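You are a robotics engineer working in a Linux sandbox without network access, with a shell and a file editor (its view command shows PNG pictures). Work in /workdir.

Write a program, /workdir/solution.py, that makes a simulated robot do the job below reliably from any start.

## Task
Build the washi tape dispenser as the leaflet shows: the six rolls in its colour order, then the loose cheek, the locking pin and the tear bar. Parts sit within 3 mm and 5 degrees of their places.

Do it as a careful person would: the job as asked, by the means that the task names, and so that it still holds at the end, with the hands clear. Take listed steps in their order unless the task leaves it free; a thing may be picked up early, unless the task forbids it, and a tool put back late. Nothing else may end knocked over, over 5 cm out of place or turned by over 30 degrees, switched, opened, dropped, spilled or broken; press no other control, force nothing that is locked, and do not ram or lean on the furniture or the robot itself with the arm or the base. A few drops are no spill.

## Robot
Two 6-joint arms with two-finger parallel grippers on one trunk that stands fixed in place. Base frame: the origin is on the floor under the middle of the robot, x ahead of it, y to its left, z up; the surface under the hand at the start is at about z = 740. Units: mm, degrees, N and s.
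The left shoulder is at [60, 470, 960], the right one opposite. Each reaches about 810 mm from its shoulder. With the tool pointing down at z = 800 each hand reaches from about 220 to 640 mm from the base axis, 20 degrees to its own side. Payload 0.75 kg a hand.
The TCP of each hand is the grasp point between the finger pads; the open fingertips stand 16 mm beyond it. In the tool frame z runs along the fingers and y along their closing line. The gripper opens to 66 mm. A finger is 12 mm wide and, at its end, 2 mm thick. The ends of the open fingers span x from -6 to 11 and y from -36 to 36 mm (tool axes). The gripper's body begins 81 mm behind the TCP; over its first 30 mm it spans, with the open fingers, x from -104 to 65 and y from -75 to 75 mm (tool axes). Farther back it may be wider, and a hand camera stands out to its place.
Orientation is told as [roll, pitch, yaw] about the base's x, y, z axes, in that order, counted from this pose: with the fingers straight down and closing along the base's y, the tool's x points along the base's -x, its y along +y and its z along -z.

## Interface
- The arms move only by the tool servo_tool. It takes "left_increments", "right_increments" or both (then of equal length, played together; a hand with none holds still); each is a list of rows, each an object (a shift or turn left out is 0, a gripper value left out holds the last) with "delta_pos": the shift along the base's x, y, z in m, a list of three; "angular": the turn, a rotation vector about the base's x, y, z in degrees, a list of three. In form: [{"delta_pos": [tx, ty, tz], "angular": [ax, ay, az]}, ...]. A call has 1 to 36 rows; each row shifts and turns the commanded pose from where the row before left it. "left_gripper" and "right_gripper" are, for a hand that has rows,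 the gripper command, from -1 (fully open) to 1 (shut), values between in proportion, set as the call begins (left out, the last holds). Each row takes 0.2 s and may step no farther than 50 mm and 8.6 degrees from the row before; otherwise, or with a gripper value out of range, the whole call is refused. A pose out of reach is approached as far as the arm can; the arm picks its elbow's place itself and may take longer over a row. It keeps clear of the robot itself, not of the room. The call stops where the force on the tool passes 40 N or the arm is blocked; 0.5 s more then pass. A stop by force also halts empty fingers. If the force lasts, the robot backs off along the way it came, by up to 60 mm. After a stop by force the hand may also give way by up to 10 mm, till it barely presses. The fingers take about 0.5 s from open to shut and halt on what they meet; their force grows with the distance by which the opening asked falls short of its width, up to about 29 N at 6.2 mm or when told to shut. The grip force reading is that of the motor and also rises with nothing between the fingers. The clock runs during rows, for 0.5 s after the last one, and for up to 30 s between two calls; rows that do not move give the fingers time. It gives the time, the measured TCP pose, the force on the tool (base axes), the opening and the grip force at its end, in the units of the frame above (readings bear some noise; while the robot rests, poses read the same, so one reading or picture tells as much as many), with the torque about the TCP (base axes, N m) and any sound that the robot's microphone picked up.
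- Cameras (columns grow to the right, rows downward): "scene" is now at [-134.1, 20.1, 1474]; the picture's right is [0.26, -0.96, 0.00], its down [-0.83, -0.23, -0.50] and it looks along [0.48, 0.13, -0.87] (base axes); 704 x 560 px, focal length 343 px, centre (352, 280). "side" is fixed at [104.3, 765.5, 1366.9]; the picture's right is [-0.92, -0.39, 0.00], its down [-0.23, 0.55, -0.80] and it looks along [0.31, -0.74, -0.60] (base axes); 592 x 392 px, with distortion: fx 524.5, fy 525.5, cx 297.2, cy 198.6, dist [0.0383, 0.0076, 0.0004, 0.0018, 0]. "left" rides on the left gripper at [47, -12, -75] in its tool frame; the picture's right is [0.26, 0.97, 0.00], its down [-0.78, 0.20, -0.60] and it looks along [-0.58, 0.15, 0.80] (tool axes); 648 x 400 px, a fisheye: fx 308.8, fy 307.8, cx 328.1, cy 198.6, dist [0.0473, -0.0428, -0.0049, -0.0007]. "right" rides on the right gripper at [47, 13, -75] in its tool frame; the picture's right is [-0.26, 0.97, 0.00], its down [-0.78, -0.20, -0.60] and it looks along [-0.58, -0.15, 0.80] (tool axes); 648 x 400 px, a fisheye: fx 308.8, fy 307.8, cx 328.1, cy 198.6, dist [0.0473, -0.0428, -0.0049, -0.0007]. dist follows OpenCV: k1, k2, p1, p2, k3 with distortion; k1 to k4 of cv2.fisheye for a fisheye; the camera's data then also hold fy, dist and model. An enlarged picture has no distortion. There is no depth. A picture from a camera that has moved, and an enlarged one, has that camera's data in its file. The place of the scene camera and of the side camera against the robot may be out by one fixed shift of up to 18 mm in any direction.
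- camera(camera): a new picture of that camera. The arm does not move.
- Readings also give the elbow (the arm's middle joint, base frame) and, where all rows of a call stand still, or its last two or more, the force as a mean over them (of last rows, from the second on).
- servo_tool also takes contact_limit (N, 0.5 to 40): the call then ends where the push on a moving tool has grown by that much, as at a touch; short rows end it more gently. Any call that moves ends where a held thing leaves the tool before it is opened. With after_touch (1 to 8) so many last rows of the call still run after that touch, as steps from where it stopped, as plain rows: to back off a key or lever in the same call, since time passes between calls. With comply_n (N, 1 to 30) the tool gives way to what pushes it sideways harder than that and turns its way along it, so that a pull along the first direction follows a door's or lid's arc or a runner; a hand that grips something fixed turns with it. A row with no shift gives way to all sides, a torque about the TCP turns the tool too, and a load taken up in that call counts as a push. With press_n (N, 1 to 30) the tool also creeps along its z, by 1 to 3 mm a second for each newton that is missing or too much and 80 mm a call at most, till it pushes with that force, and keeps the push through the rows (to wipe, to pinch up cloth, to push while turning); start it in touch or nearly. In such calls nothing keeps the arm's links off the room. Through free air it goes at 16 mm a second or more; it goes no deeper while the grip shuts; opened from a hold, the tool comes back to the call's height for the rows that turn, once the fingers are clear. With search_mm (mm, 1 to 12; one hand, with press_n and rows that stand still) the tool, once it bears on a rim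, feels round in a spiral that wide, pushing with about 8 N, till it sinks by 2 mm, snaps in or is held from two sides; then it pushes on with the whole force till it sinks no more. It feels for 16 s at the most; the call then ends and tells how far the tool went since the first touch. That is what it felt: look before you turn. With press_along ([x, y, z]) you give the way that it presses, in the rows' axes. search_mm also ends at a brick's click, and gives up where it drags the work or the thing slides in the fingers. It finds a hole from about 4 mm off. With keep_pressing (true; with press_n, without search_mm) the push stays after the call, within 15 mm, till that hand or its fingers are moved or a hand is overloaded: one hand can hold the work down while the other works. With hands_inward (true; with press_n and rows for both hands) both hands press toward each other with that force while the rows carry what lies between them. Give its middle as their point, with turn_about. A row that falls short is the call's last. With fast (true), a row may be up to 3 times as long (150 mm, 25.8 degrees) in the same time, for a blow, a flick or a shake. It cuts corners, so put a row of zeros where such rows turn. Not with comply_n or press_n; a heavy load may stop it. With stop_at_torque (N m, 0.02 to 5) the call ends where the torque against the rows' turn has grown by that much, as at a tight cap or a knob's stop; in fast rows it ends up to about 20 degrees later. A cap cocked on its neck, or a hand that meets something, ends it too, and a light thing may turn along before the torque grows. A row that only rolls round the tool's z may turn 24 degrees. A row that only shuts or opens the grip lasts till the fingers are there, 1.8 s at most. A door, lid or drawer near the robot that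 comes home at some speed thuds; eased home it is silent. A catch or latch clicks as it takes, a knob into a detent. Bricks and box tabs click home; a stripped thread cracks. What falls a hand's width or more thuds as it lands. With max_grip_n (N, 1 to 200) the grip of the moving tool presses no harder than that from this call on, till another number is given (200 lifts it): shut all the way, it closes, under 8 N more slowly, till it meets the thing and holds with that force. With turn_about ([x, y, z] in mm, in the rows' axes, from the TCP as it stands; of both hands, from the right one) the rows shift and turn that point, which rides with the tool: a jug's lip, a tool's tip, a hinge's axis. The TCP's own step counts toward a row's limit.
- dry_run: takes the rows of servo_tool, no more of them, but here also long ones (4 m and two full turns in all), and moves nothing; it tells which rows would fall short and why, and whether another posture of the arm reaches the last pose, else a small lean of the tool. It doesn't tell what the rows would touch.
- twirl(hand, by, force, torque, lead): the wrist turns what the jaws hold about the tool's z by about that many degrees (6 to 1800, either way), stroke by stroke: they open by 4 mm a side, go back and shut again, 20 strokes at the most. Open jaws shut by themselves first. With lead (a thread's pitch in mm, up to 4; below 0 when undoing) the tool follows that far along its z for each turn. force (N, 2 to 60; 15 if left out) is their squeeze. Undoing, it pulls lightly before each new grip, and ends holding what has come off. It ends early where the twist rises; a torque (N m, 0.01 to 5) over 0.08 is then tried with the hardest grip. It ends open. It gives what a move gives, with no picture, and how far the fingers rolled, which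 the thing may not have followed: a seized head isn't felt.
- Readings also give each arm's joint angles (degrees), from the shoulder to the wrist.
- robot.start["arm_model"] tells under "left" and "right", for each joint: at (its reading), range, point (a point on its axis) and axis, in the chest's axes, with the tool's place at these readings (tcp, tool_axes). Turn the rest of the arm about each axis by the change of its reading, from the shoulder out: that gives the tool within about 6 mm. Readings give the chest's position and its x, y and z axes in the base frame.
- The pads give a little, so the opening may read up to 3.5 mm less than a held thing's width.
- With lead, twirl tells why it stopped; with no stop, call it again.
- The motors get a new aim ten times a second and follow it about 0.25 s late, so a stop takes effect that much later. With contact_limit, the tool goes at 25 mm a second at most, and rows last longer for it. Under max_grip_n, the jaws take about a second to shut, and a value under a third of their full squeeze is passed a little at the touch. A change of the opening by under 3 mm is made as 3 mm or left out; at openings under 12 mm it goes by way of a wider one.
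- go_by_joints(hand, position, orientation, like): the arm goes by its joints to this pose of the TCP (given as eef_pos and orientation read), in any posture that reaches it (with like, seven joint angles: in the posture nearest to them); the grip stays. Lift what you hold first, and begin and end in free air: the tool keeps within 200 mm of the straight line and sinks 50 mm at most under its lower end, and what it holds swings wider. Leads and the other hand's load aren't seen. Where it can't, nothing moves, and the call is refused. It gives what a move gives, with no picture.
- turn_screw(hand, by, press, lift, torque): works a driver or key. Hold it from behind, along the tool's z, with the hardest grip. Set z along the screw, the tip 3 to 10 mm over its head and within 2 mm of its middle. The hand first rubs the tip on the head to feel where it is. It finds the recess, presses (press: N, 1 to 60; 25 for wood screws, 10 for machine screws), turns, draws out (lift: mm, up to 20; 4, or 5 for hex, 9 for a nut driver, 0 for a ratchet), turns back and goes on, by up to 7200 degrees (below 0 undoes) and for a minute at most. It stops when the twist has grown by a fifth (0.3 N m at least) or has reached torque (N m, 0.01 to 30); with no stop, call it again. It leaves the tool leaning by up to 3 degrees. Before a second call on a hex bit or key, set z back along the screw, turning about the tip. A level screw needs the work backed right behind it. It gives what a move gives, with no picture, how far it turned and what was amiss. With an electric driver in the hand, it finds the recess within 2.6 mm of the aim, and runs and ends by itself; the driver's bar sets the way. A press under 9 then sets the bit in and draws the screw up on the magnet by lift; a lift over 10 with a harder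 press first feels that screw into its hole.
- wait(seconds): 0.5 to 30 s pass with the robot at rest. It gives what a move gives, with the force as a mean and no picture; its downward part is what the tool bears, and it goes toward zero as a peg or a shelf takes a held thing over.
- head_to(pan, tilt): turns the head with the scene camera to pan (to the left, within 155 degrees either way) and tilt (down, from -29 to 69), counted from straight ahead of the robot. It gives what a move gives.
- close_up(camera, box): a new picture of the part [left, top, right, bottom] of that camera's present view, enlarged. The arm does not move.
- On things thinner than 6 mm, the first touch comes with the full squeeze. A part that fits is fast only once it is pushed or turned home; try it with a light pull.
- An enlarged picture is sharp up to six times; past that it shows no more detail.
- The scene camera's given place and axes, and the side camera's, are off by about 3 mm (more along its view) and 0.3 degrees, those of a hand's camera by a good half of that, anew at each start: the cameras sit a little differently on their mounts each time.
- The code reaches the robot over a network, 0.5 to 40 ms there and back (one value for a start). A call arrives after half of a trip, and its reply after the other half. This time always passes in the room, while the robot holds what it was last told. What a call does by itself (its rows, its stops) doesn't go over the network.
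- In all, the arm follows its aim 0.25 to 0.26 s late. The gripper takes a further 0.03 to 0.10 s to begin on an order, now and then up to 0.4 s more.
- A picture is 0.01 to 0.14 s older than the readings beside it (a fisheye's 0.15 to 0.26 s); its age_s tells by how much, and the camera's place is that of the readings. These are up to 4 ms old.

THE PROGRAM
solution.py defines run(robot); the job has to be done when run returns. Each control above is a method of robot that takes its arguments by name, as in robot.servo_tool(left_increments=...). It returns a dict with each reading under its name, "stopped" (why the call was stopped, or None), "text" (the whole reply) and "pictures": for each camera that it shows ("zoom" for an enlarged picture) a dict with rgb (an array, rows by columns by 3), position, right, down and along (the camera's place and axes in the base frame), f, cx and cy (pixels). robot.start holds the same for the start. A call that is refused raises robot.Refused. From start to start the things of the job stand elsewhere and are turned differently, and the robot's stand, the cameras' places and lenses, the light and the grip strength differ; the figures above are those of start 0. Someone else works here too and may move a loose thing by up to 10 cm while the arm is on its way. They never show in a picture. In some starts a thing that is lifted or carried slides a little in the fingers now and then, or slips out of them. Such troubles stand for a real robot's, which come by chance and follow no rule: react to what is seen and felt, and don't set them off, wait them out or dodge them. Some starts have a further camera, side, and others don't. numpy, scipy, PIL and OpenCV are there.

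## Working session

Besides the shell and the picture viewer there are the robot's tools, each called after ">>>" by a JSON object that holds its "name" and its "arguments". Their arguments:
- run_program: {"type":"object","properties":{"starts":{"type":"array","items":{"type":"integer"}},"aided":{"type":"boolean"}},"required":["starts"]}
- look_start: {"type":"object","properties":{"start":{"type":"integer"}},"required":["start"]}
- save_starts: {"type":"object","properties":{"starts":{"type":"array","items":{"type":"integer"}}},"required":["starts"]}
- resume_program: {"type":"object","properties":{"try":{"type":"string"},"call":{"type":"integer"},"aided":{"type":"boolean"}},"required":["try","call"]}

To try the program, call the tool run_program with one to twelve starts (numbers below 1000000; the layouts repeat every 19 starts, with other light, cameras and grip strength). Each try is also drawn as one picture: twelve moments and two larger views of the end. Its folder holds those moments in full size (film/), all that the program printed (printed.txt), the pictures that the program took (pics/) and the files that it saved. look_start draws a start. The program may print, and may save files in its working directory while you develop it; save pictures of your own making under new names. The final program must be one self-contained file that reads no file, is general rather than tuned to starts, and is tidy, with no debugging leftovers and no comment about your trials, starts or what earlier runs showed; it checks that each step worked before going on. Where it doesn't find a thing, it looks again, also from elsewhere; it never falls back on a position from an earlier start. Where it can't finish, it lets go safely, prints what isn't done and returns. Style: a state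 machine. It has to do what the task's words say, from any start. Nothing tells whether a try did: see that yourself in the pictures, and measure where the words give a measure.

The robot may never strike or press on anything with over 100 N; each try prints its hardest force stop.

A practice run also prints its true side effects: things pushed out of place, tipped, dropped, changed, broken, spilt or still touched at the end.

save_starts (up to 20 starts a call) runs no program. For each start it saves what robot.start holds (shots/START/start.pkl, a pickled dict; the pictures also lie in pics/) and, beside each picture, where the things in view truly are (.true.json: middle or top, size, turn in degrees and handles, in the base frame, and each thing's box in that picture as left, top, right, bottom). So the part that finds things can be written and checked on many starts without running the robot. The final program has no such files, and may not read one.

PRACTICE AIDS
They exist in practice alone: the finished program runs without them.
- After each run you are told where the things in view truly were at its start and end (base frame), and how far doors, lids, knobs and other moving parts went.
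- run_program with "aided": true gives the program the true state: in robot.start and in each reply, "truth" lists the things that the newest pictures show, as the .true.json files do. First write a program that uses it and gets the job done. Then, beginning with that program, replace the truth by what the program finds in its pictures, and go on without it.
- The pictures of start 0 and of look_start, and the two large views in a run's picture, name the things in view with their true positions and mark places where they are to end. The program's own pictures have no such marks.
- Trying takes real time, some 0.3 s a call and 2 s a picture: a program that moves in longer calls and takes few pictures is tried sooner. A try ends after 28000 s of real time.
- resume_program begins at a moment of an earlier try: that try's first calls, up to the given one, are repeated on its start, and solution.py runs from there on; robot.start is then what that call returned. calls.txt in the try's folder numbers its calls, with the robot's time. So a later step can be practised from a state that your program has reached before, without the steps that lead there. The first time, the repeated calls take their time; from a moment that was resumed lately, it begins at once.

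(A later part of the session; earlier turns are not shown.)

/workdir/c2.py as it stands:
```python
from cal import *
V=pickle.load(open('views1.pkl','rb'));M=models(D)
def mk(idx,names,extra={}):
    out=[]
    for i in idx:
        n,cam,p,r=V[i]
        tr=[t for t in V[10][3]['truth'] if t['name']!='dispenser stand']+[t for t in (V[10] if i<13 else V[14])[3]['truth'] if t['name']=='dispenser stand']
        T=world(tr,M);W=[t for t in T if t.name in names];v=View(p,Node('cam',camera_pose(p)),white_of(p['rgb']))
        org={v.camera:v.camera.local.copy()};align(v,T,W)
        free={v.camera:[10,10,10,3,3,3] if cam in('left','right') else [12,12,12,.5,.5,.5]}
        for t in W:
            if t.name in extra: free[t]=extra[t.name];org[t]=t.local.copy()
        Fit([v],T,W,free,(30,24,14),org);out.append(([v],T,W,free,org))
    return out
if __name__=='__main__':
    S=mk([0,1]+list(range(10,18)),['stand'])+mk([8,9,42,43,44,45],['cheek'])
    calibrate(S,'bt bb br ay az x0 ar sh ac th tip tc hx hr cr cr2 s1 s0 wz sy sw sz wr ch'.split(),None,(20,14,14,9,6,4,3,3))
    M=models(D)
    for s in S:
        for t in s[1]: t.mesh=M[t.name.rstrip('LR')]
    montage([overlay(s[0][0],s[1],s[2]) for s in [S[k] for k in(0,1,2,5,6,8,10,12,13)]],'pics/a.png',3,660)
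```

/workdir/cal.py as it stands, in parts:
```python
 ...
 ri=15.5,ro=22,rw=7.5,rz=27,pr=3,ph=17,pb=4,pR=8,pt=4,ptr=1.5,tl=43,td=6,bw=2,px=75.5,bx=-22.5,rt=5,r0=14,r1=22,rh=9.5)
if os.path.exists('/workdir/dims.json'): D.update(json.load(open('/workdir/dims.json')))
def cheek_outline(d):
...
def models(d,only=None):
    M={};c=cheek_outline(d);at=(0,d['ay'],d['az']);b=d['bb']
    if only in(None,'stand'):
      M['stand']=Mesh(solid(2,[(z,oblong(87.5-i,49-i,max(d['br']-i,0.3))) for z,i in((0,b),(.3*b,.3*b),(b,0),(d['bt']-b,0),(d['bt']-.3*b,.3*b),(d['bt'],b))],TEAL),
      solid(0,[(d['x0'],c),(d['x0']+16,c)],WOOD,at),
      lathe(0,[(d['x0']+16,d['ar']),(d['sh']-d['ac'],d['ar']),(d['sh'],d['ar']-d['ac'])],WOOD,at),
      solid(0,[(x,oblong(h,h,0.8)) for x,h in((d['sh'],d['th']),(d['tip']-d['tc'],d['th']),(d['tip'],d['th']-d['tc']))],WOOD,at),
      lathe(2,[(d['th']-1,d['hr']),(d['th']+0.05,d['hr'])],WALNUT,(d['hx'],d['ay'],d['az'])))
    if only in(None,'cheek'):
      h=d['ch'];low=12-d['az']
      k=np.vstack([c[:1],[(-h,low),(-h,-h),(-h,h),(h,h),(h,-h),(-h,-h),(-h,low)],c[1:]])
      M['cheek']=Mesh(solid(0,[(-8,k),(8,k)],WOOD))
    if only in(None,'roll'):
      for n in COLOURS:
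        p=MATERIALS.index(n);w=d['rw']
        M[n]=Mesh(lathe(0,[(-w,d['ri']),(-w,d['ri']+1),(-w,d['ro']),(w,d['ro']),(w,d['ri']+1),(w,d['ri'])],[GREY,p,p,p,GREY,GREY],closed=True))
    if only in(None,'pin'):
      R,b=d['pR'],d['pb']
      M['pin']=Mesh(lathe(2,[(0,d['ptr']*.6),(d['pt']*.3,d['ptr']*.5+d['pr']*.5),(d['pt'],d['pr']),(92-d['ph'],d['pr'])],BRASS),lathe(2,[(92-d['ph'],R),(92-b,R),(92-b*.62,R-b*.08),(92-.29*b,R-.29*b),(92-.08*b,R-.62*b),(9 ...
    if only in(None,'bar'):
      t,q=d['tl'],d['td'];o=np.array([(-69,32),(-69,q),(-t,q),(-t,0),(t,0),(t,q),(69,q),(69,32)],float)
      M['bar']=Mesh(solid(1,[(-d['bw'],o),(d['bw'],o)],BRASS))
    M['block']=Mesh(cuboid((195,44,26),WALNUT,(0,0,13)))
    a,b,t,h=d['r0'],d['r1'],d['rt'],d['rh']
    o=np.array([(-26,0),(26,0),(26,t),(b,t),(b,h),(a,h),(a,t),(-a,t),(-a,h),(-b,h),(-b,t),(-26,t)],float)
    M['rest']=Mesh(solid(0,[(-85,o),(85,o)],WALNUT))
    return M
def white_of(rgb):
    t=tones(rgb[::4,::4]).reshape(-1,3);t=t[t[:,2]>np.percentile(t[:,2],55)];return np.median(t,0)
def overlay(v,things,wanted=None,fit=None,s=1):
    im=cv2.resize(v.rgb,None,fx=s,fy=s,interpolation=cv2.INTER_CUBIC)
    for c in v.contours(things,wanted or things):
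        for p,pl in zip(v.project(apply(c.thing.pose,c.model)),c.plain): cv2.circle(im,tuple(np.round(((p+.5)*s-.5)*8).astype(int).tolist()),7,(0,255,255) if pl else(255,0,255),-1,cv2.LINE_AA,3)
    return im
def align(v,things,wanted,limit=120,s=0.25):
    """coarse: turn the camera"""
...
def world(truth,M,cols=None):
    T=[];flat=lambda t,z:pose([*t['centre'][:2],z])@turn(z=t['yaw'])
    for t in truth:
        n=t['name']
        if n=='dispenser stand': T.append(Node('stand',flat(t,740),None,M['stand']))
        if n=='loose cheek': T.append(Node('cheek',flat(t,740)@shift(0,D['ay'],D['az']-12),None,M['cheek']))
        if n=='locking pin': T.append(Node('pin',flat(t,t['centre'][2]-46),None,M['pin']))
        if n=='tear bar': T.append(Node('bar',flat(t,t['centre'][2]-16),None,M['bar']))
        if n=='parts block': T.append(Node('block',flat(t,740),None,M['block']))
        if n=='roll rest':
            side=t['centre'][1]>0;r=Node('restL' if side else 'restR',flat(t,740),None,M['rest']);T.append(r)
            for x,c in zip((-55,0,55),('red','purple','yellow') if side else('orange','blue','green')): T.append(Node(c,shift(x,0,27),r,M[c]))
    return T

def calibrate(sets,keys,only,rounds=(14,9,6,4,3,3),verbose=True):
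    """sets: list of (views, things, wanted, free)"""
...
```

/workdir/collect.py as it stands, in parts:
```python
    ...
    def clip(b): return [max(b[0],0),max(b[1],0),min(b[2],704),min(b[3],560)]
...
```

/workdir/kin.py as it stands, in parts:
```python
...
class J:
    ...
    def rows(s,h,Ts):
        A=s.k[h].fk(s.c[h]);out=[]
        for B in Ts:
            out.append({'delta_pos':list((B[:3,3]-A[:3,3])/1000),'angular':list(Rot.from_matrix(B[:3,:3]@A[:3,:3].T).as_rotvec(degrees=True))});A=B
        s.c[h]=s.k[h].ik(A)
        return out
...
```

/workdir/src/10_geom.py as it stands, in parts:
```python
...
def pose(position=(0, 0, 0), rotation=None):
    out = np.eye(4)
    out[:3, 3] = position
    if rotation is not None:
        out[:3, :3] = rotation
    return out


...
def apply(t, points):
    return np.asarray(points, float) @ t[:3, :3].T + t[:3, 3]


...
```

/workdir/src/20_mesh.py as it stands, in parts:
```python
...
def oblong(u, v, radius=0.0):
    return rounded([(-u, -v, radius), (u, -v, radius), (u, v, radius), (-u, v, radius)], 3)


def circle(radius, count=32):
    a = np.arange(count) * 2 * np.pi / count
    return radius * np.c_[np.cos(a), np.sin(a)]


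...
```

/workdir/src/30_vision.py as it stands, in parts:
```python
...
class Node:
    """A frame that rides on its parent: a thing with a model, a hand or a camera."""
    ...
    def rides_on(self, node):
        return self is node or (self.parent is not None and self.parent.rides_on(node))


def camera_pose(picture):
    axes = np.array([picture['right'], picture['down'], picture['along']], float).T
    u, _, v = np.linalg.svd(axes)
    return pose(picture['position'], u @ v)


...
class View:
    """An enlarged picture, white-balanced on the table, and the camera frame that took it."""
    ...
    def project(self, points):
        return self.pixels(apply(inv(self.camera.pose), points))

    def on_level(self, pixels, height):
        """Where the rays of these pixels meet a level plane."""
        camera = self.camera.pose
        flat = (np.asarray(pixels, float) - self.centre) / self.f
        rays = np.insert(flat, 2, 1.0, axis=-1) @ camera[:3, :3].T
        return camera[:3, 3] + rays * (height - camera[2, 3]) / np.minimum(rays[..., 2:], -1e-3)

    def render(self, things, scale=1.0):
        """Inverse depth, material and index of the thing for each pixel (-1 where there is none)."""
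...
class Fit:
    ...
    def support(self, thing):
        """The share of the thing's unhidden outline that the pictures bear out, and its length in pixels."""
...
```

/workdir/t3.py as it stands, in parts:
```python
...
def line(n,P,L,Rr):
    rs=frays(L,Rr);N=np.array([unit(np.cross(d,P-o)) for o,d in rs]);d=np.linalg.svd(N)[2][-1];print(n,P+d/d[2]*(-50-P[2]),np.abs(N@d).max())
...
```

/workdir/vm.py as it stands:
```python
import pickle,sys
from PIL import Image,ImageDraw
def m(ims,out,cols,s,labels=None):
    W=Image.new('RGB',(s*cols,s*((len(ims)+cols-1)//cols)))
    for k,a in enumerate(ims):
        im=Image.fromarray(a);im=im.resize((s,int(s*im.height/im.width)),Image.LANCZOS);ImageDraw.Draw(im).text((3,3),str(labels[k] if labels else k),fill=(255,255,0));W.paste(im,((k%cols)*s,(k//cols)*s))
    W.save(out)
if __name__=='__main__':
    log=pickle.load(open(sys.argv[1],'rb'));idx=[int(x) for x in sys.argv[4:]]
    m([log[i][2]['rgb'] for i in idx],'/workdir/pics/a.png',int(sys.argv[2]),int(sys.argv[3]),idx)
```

View /workdir/pics/a.png

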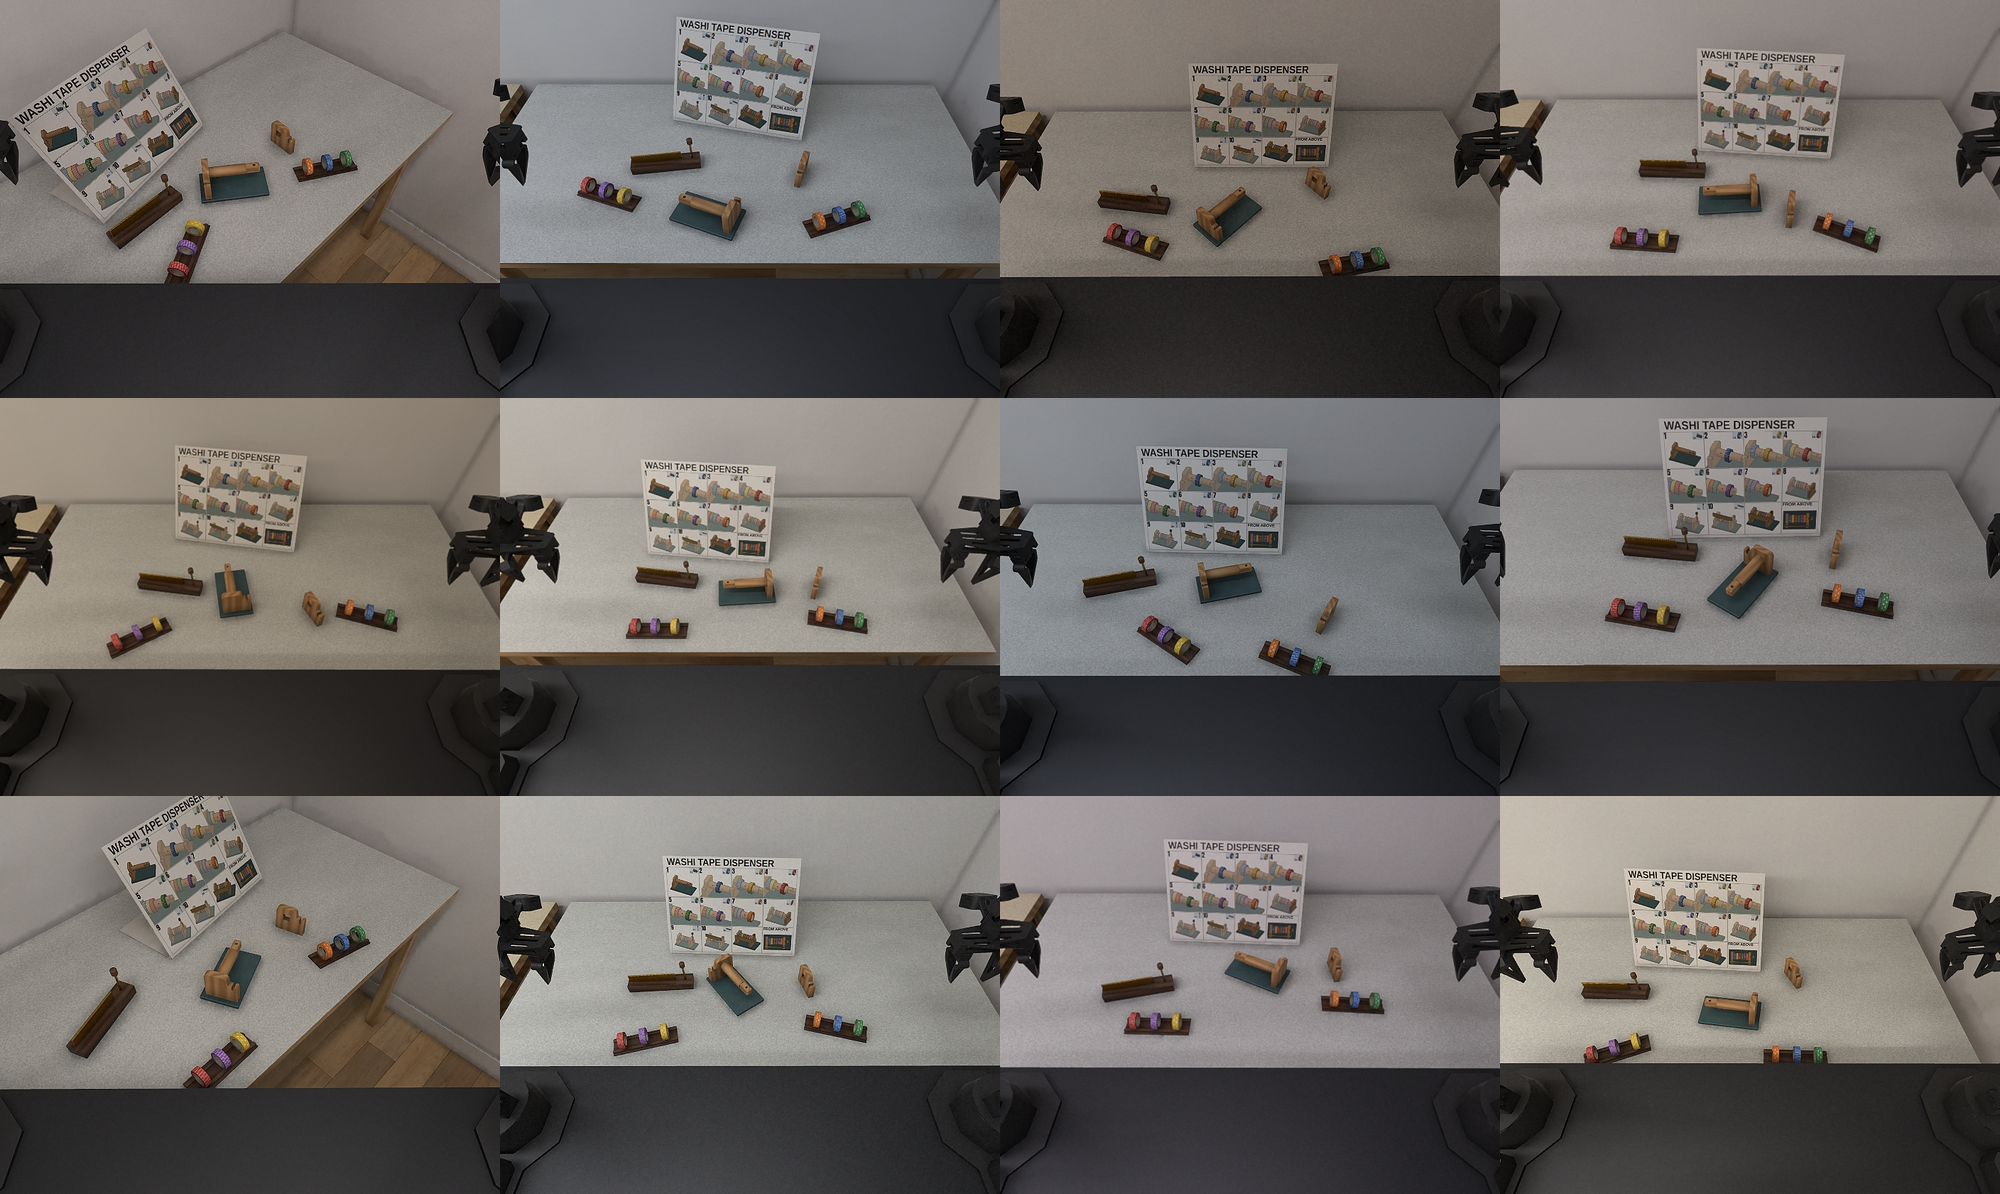

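```bash
cd /workdir && python3 - <<'EOF'
import json
D=json.load(open('dims.json'));D.update(bt=12,bb=3,br=3,cy=0,bz=0,bl=87.5,bwid=49);json.dump(D,open('dims.json','w'))
s=open('cal.py').read()
s=s.replace("at=(0,d['ay'],d['az']);","at=(0,d['ay']+d['cy'],d['az']);").replace("(d['hx'],d['ay'],d['az'])","(d['hx'],d['ay']+d['cy'],d['az'])")
s=s.replace("oblong(87.5-i,49-i,max(d['br']-i,0.3))) for z,i in((0,b),(.3*b,.3*b),(b,0)","oblong(d['bl']-i,d['bwid']-i,max(d['br']-i,0.3))) for z,i in((d['bz'],b),(d['bz']+.3*b,.3*b),(d['bz']+b,0)")
s+='''
NAMES={'dispenser stand':['stand'],'parts block':['block','pin','bar'],'loose cheek':['cheek']}
def logs():
    return sorted(glob.glob('/workdir/runs/011_*/log.pkl'),key=lambda s:int(s.split('start')[1].split('/')[0]))
def dataset(kinds,M,files=None):
    for f in files or logs():
        L=pickle.load(open(f,'rb'));tr={}
        for e in L:
            for t in e[3]['truth'] or []: tr.setdefault((t['name'],t['centre'][1]>0 if t['name']=='roll rest' else 0),t)
        for n,cam,p,r in L:
            if n not in kinds: continue
            T=world(list(tr.values()),M);v=View(p,Node(cam,camera_pose(p)),white_of(p['rgb']))
            if n=='roll rest':
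                rs=[t for t in T if t.name.startswith('rest')];r=min(rs,key=lambda t:np.linalg.norm(v.project(t.pose[:3,3])-v.size/2)+1e4*(apply(inv(v.camera.pose),t.pose[:3,3])[2]<0));W=[t for t in T if t.rides_on(r)]
            else: W=[t for t in T if t.name in NAMES[n]]
            org={v.camera:v.camera.local.copy()};align(v,T,W)
            free={v.camera:[10,10,10,3,3,3] if cam in('left','right') else [12,12,12,.5,.5,.5]}
            for t in W:
                if t.name in COLOURS: free[t]=[.7,.01,.01,.01,.5,.7];org[t]=t.local.copy()
                if t.name in ('pin','bar'): free[t]=[1,1,.01,1 if t.name=='pin' else 2,1 if t.name=='pin' else .01,.5];org[t]=t.local.copy()
            fit=Fit([v],T,W,free,(20,14,9,5,3),org);yield [v],T,W,free,org,fit
'''
open('cal.py','w').write(s)
EOF
cat > pal.py <<'EOF'
from cal import *
M=models(D);P={k:[] for k in range(12)};rng=np.random.default_rng(0);sup=[]
for (v,),T,W,free,org,fit in dataset(['dispenser stand','parts block','loose cheek','roll rest'],M):
    s=fit.support(W[0] if len(W)!=4 else W[2])[0];sup.append((W[0].name,v.camera.name,round(s,2)))
    if s<.6: continue
    _,paint,owner=v.render(T);sel=np.isin(owner,[T.index(t) for t in W]);hand=v.camera.name!='scene'
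    ok=np.ones_like(sel)
    if hand:
        ok[:]=False;ok[:470,215 if v.camera.name=='left' else 195:440]=True;ok[:150]=True
        blk=np.zeros_like(sel);blk[600:,:]=True;blk[330:420,20:60]=v.camera.name=='left';blk[330:420,-60:-20]=v.camera.name=='right';blk&=v.tone[...,2]<-.9;blk&=np.abs(v.tone[...,:2]).max(2)<.2
        x=v.tone[blk]
        if len(x): P[BLACK].append(x[rng.integers(len(x),size=200)])
    else:
        yy,xx=np.mgrid[:560,:704];ok=v.on_level(np.dstack([xx,yy]),740)[...,0]>275
    er=lambda m,k:cv2.erode(np.uint8(m),np.ones((k,k),np.uint8))>0
    for k in range(2,12):
        x=v.tone[er(sel&(paint==k),5)&ok]
        if k>=6 and len(x)>20:
            c=np.linalg.norm(x[:,:2],axis=1);x=x[c>.6*np.percentile(c,70)]
        if len(x)>20: P[k].append(x[rng.integers(len(x),size=200)])
    for m,n in((er(paint<0,5)&~er(~sel,15)&ok,200),(er(paint<0,5)&~er(~sel,60)&ok,100),(er(sel&(paint==GREY),5)&ok,50)):
        x=v.tone[m]
        if len(x)>20: P[GREY].append(x[rng.integers(len(x),size=n)])
for n in('stand','block','pin','cheek','restL','restR'): print(n,[s[2].item() for s in sup if s[0]==n])
P={k:np.concatenate(x) for k,x in P.items()};pickle.dump(P,open('pal.pkl','wb'))
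im=np.full((900,1800,3),255,np.uint8);C=[(160,160,160),(0,0,0),(0,130,130),(200,140,70),(90,40,20),(150,150,0),(0,0,255),(255,220,0),(255,0,0),(0,180,0),(160,0,220),(255,110,0)]
for k,x in P.items():
    for a,b,l in x[rng.integers(len(x),size=2500)]:
        cv2.circle(im,(int(400+a*300),int(300-b*300)),1,C[k],-1);cv2.circle(im,(int(1300+a*300),int(200-l*300)),1,C[k],-1)
Image.fromarray(im).save('pics/a.png')
EOF
time python3 pal.py
```

```text
stand [0.77, 0.96, 0.93, 0.86, 0.83, 0.95, 0.79, 0.97, 0.93, 0.92, 0.89, 0.95, 0.71, 0.96, 0.96, 0.9, 0.87, 0.91, 0.71, 0.97, 0.78, 0.78, 0.87, 0.89, 0.75, 0.97, 0.96, 0.81, 0.88, 0.88, 0.79, 0.89, 0.95, 0.92, 0.83, 0.95]
block []
pin [0.92, 0.58, 0.92, 0.91, 0.95, 0.9, 0.92, 0.9, 0.91, 0.88, 0.93, 0.89, 0.92, 0.89, 0.86, 0.94, 0.91, 0.88, 0.9, 0.88, 0.9, 0.87, 0.93, 0.89]
cheek [0.98, 0.97, 0.87, 0.91, 0.98, 0.98, 0.88, 0.87, 0.97, 0.92, 0.96, 0.89, 0.91, 0.97, 0.9, 0.85, 0.98, 0.97, 0.98, 0.75, 0.98, 0.86, 0.98, 0.85]
restL [0.9, 0.9, 0.88, 0.92, 0.9, 0.87, 0.93, 0.87, 0.78, 0.88, 0.94, 0.86, 0.9, 0.87, 0.92, 0.92, 0.87, 0.87, 0.93, 0.87, 0.92, 0.78]
restR [0.94, 0.86, 0.93, 0.91, 0.92, 0.91, 0.92, 0.89, 0.84, 0.94, 0.85, 0.93, 0.82, 0.91, 0.86, 0.93, 0.81, 0.89, 0.95, 0.88, 0.73, 0.9]
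real	0m39.555s
user	1m1.377s
sys	0m0.514s
```

View /workdir/pics/a.png

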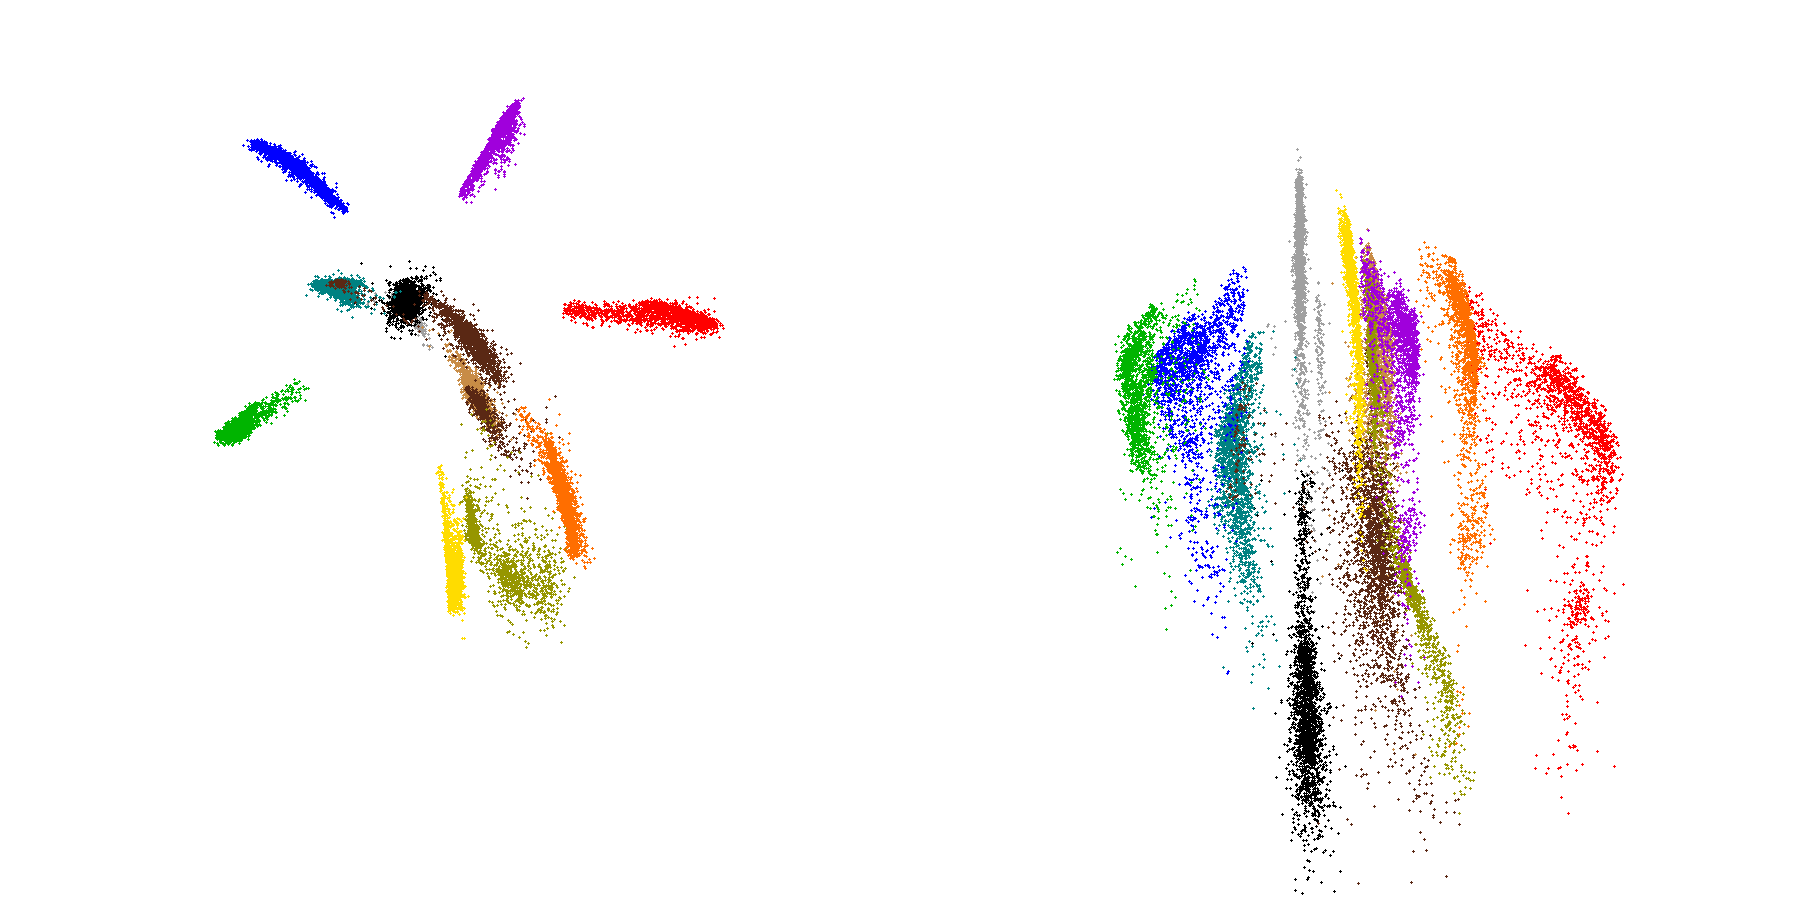

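```bash
cd /workdir && cat > pal2.py <<'EOF'
from cal import *
P=pickle.load(open('pal.pkl','rb'));rows=[]
x=P[WALNUT];P[WALNUT]=x[(x[:,0]>.05)&(x[:,1]>-1.25*x[:,0]+.05)]
x=P[TEAL];P[TEAL]=x[x[:,0]<-.08]
x=P[GREY];P[GREY]=x[np.abs(x[:,:2]).max(1)<.2]
x=P[BRASS];P[BRASS]=x[x[:,1]<-.5]
for k,n in zip(range(12),(2,1,1,1,1,2,2,2,2,2,2,2)):
    x=P[k];key=x[:,2] if k in(GREY,BRASS) else np.linalg.norm(x[:,:2],axis=1)
    if k==GREY: r=np.c_[x[:,2]>-.45,x[:,2]<=-.45]*1.
    else: r=np.eye(n)[(key>np.median(key))*(n-1)]
    for it in range(30 if k!=GREY else 1):
        mu=[np.average(x,0,r[:,j]) for j in range(n)];C=[np.cov(x.T,aweights=r[:,j])+np.diag([.015,.02,.1])**2 for j in range(n)]
        d=np.array([np.einsum('ij,jk,ik->i',x-m,np.linalg.inv(c),x-m) for m,c in zip(mu,C)]).T
        w=r.mean(0);r=w*np.exp(-d/2)/np.sqrt([np.linalg.det(c) for c in C])+1e-12;r/=r.sum(1,keepdims=True);r*=(d.min(1)<20)[:,None]+1e-6
    for m,c in zip(mu,C):
        s=np.sqrt(np.diag(c));t=c/np.outer(s,s);f=lambda v,k=2:'('+', '.join(f'{round(a,k)+0:.{k}f}' for a in v)+')'
        rows.append(f"    ('{MATERIALS[k]}', {f(m)}, {f(s,3)}, {f([t[0,1],t[0,2],t[1,2]])}),")
open('src/25_palette.py','w').write("# Tones of each material, counted from the table's: mean, spread and the three correlations.\nPALETTE = (\n"+'\n'.join(rows)+"\n)\n\n\n")
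print('\n'.join(rows))
EOF
python3 pal2.py; cat > c3.py <<'EOF'
from c2 import *
S=mk([0,1]+list(range(10,18)),['stand'])+mk([8,9,42,43,44,45],['cheek'])+[s[:5] for s in dataset(['dispenser stand','loose cheek'],M,logs()[::2])]
calibrate(S,'bt bb br bz bl bwid cy ay az x0 ar sh ac th tip tc hx hr cr cr2 s1 s0 wz sy sw sz wr ch'.split(),None,(9,6,4,3,3,3))
M=models(D)
for s in S:
    for t in s[1]: t.mesh=M[t.name.rstrip('LR')]
C=np.uint8([(160,160,160),(0,0,0),(0,130,130),(200,140,70),(90,40,20),(150,150,0),(0,0,255),(255,220,0),(255,0,0),(0,180,0),(160,0,220),(255,110,0)])
K=[S[k] for k in(0,2,5,8)]
montage([overlay(s[0][0],s[1],s[2]) for s in K]+[np.uint8(np.tensordot(s[0][0].share,C,(0,0))+255*(1-s[0][0].share.sum(0))[...,None].clip(0,1)) for s in K],'pics/a.png',4,500)
EOF
time python3 c3.py
```

```text
    ('grey', (0.00, 0.00, -0.14), (0.019, 0.024, 0.165), (-0.25, -0.11, 0.10)),
    ('grey', (0.03, -0.04, -0.66), (0.035, 0.045, 0.217), (-0.72, -0.17, 0.17)),
    ('black', (0.02, 0.00, -1.67), (0.030, 0.036, 0.286), (0.10, -0.16, 0.18)),
    ('teal', (-0.21, 0.04, -0.87), (0.039, 0.027, 0.225), (-0.13, -0.05, 0.43)),
    ('wood', (0.26, -0.32, -0.54), (0.033, 0.054, 0.246), (-0.71, -0.17, 0.20)),
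    ('walnut', (0.23, -0.14, -1.18), (0.057, 0.070, 0.265), (-0.82, -0.25, 0.22)),
    ('brass', (0.41, -0.91, -1.42), (0.071, 0.104, 0.254), (-0.28, -0.85, 0.19)),
    ('brass', (0.24, -0.76, -0.53), (0.019, 0.050, 0.168), (-0.32, -0.30, 0.19)),
    ('blue', (-0.27, 0.38, -0.67), (0.054, 0.049, 0.331), (-0.79, 0.51, -0.43)),
    ('blue', (-0.39, 0.47, -0.59), (0.055, 0.038, 0.161), (-0.73, 0.13, -0.01)),
    ('yellow', (0.17, -0.79, -0.47), (0.029, 0.106, 0.337), (-0.65, -0.72, 0.52)),
    ('yellow', (0.17, -0.92, -0.30), (0.021, 0.075, 0.180), (-0.27, -0.49, 0.21)),
    ('red', (0.85, -0.05, -0.68), (0.133, 0.031, 0.183), (-0.30, -0.52, 0.45)),
    ('red', (0.94, -0.07, -1.25), (0.060, 0.030, 0.310), (-0.21, 0.55, -0.26)),
    ('green', (-0.41, -0.35, -0.71), (0.052, 0.042, 0.295), (0.68, 0.30, 0.49)),
    ('green', (-0.54, -0.42, -0.63), (0.037, 0.035, 0.174), (0.57, -0.04, 0.28)),
    ('purple', (0.29, 0.46, -0.64), (0.056, 0.070, 0.380), (0.82, -0.78, -0.55)),
    ('purple', (0.35, 0.59, -0.49), (0.031, 0.045, 0.154), (0.70, -0.19, -0.03)),
    ('orange', (0.55, -0.63, -0.91), (0.053, 0.115, 0.351), (-0.83, -0.54, 0.30)),
    ('orange', (0.55, -0.67, -0.44), (0.037, 0.114, 0.169), (-0.82, -0.51, 0.54)),
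9 mad 0.32 max step 2.81
6 mad 0.19 max step 1.15
4 mad 0.15 max step 0.31
3 mad 0.14 max step 0.25
3 mad 0.14 max step 0.2
3 mad 0.14 max step 0.05
bt=10.19(0.31) bb=0.57(0.42) br=2.52(0.20) bz=3.27(0.29) bl=87.67(0.06) bwid=48.99(0.05) cy=-3.04(0.05) ay=10.08(0.03) az=55.99(0.05) x0=-75.90(0.06) ar=13.61(0.01) sh=35.10(0.08) ac=2.92(0.11) th=9.11(0.02) tip=69.96(0.11) tc=2.53(0.14) hx=55.28(0.12) hr=3.68(0.06) cr=11.56(0.11) cr2=7.88(0.28) s1=-24.13(0.12) s0=-27.96(0.06) wz=5.99(0.08) sy=-39.12(0.05) sw=2.69(0.04) sz=-5.99(0.13) wr=1.93(0.16) ch=9.61(0.05)
real	0m41.883s
user	0m51.284s
sys	0m1.355s
```

View /workdir/pics/a.png

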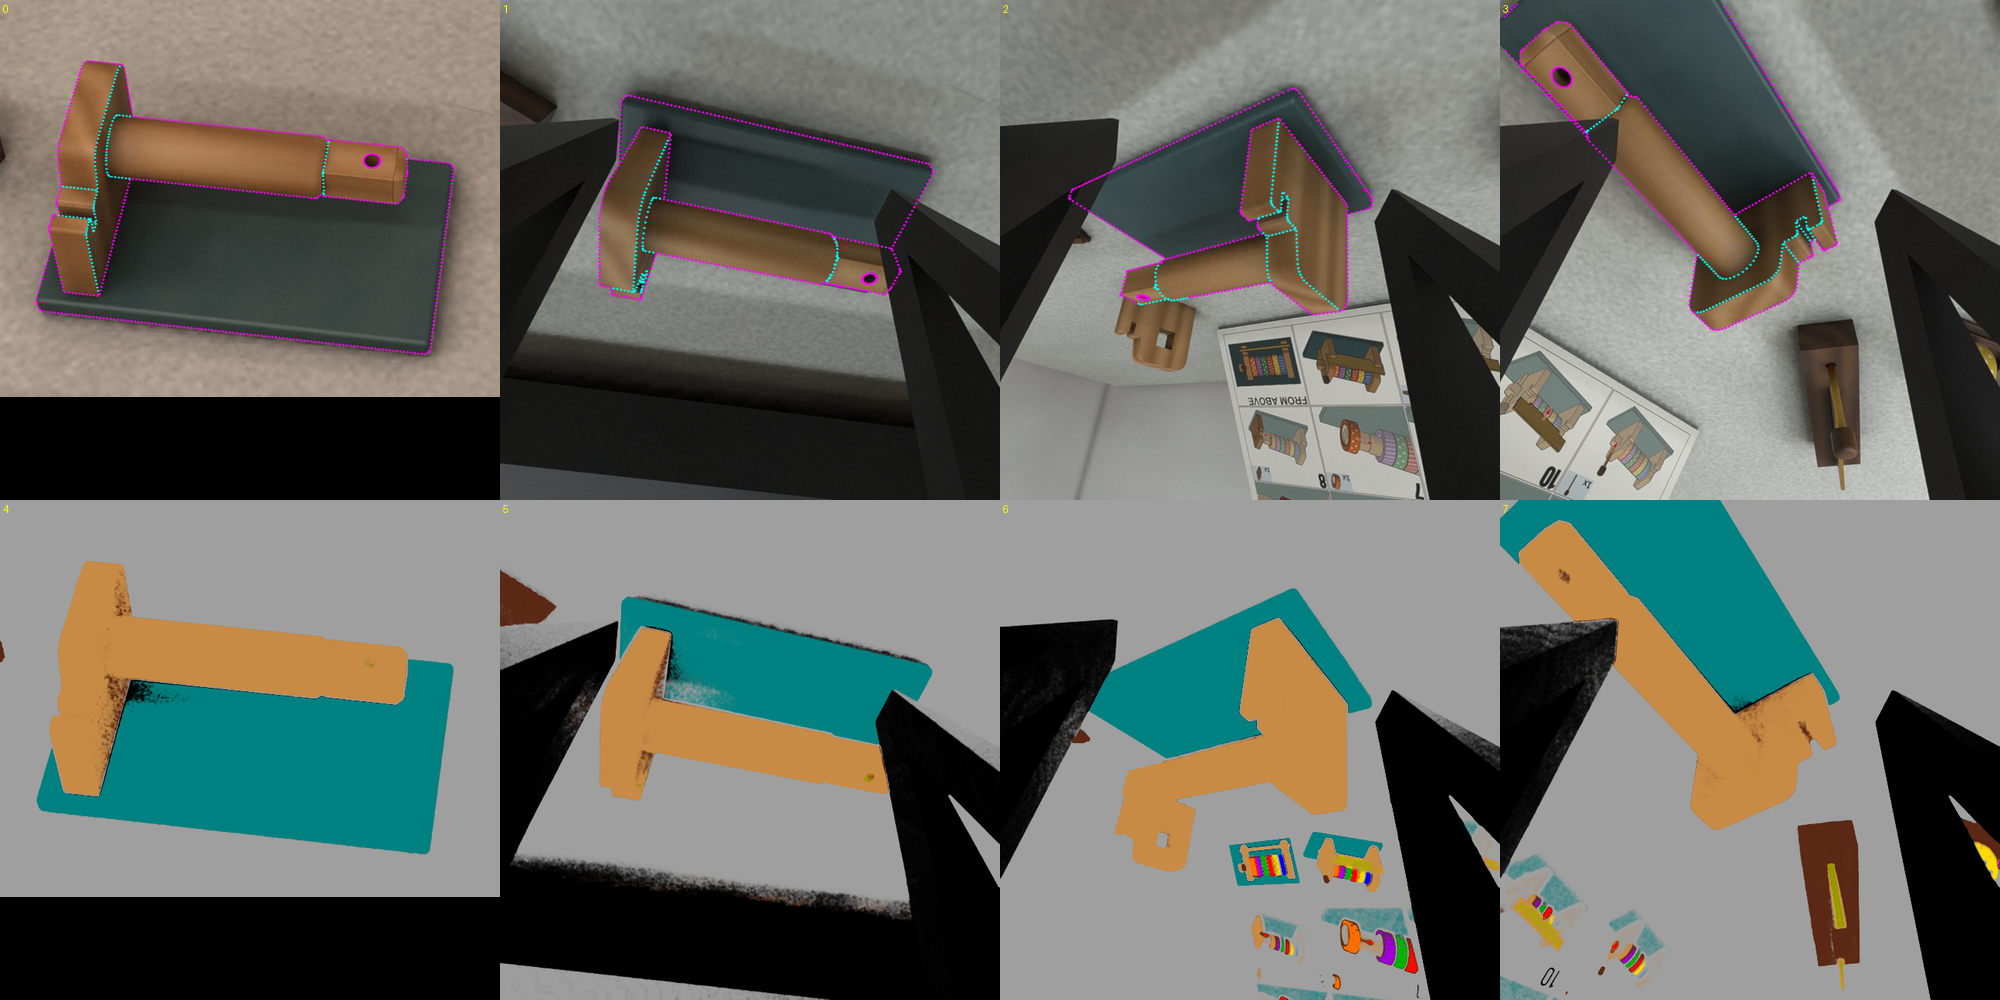

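```bash
cd /workdir && cat > c4.py <<'EOF'
from c2 import *
D.update(bt=12,bz=0,bl=87.5,bwid=49,cy=-3,ay=10,az=56,x0=-76,sh=35,ac=3,tip=70,tc=2.5,hx=55.2,wz=6,sz=-6,s0=-28,sy=-39,bb=3.5,br=3.5)
S=mk([0,1]+list(range(10,18)),['stand'])
calibrate(S,'bb br'.split(),'stand',(4,3,3))
ex={c:[1,.01,.01,.01,.5,.7] for c in COLOURS};ex.update(pin=[1,1,.01,1,1,.01],bar=[1,1,.01,2,.01,.5])
S=mk([6,7]+list(range(34,42)),['restL','red','purple','yellow'],ex)
calibrate(S,'ri ro rw rt r0 r1 rh'.split(),'roll',(9,6,4,3,3))
S2=mk([2,3,4,5]+list(range(18,34)),['block','pin','bar'],ex)
V2=pickle.load(open('views2.pkl','rb'));M=models(D)
for i,n in((11,'bar'),(15,'pin')):
    _,cam,p,r=V2[i];T=world(r['truth'],M);W=[t for t in T if t.name==n];v=View(p,Node('cam',camera_pose(p)),white_of(p['rgb']));align(v,T,W)
    print([t for t in r['truth'] if t['name'][-3:]==n])
    org={W[0]:W[0].local.copy()};free={W[0]:[8,8,8,3,3,3]};Fit([v],T,W,free,(20,14,9),org);S2.append(([v],T,W,free,org))
calibrate(S2,'pr ph pb pR pt ptr tl td bw'.split(),None,(9,6,4,3,3))
M=models(D)
for s in S+S2:
    for t in s[1]: t.mesh=M[t.name.rstrip('LR')]
montage([overlay(s[0][0],s[1],s[2]) for s in [S[1],S[3],S2[0],S2[5],S2[-2],S2[-1]]],'pics/a.png',3,660)
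EOF
python3 c4.py; python3 - <<'EOF'
import pickle,numpy as np,cv2
from PIL import Image
a=np.array(Image.open('/workdir/runs/003_start0/pics/006_zoom.png'))[:,:,:3]
# rectify the base plate of the FROM ABOVE panel: corners of the teal plate
src=np.float32([(232,312),(433,333),(403,445),(205,423)]);s=8
H=cv2.getPerspectiveTransform(src,np.float32([(0,0),(175,0),(175,98),(0,98)])*s+40)
b=cv2.warpPerspective(a,H,(175*s+80,98*s+80),flags=cv2.INTER_CUBIC);b=np.uint8(255*(b/255.)**.6)
for x in range(-80,90,10): u=int((x+87.5)*s+40);cv2.line(b,(u,0),(u,60),(255,0,0),1);cv2.putText(b,str(x),(u+2,20),0,.6,(255,0,0),1)
for x in(-60,-45,-30,-15,0,15,30,35,51): u=int((x+87.5)*s+40);cv2.line(b,(u,150),(u,260),(0,255,0),1)
Image.fromarray(b).save('/workdir/pics/b.png')
EOF
```

```text
4 mad 0.24 max step 0.95
3 mad 0.23 max step 0.23
3 mad 0.23 max step 0.09
bb=3.54(0.09) br=2.23(0.30)
9 mad 0.72 max step 0.38
6 mad 0.45 max step 0.2
4 mad 0.37 max step 0.1
3 mad 0.32 max step 0.06
3 mad 0.3 max step 0.04
ri=15.37(0.02) ro=22.24(0.02) rw=7.53(0.01) rt=4.55(0.05) r0=13.37(0.03) r1=21.52(0.02) rh=10.15(0.04)
[{'name': 'tear bar', 'centre': [380.0, 273.0, 834.0], 'size': [138.0, 4.0, 32.0], 'yaw': -89.0, 'tilt': 1, 'foot_top_z': [817.0, 850.0]}]
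[{'name': 'locking pin', 'centre': [380.0, 173.0, 845.0], 'size': [16.0, 16.0, 92.0], 'yaw': -88.0, 'tilt': 1, 'foot_top_z': [799.0, 892.0]}]
9 mad 0.21 max step 2.0
6 mad 0.17 max step 0.62
4 mad 0.16 max step 0.41
3 mad 0.14 max step 0.23
3 mad 0.13 max step 0.26
pr=2.94(0.02) ph=15.10(0.25) pb=2.27(0.38) pR=7.99(0.03) pt=3.60(1.81) ptr=1.36(1.49) tl=45.17(0.40) td=5.98(0.10) bw=2.03(0.01)
```

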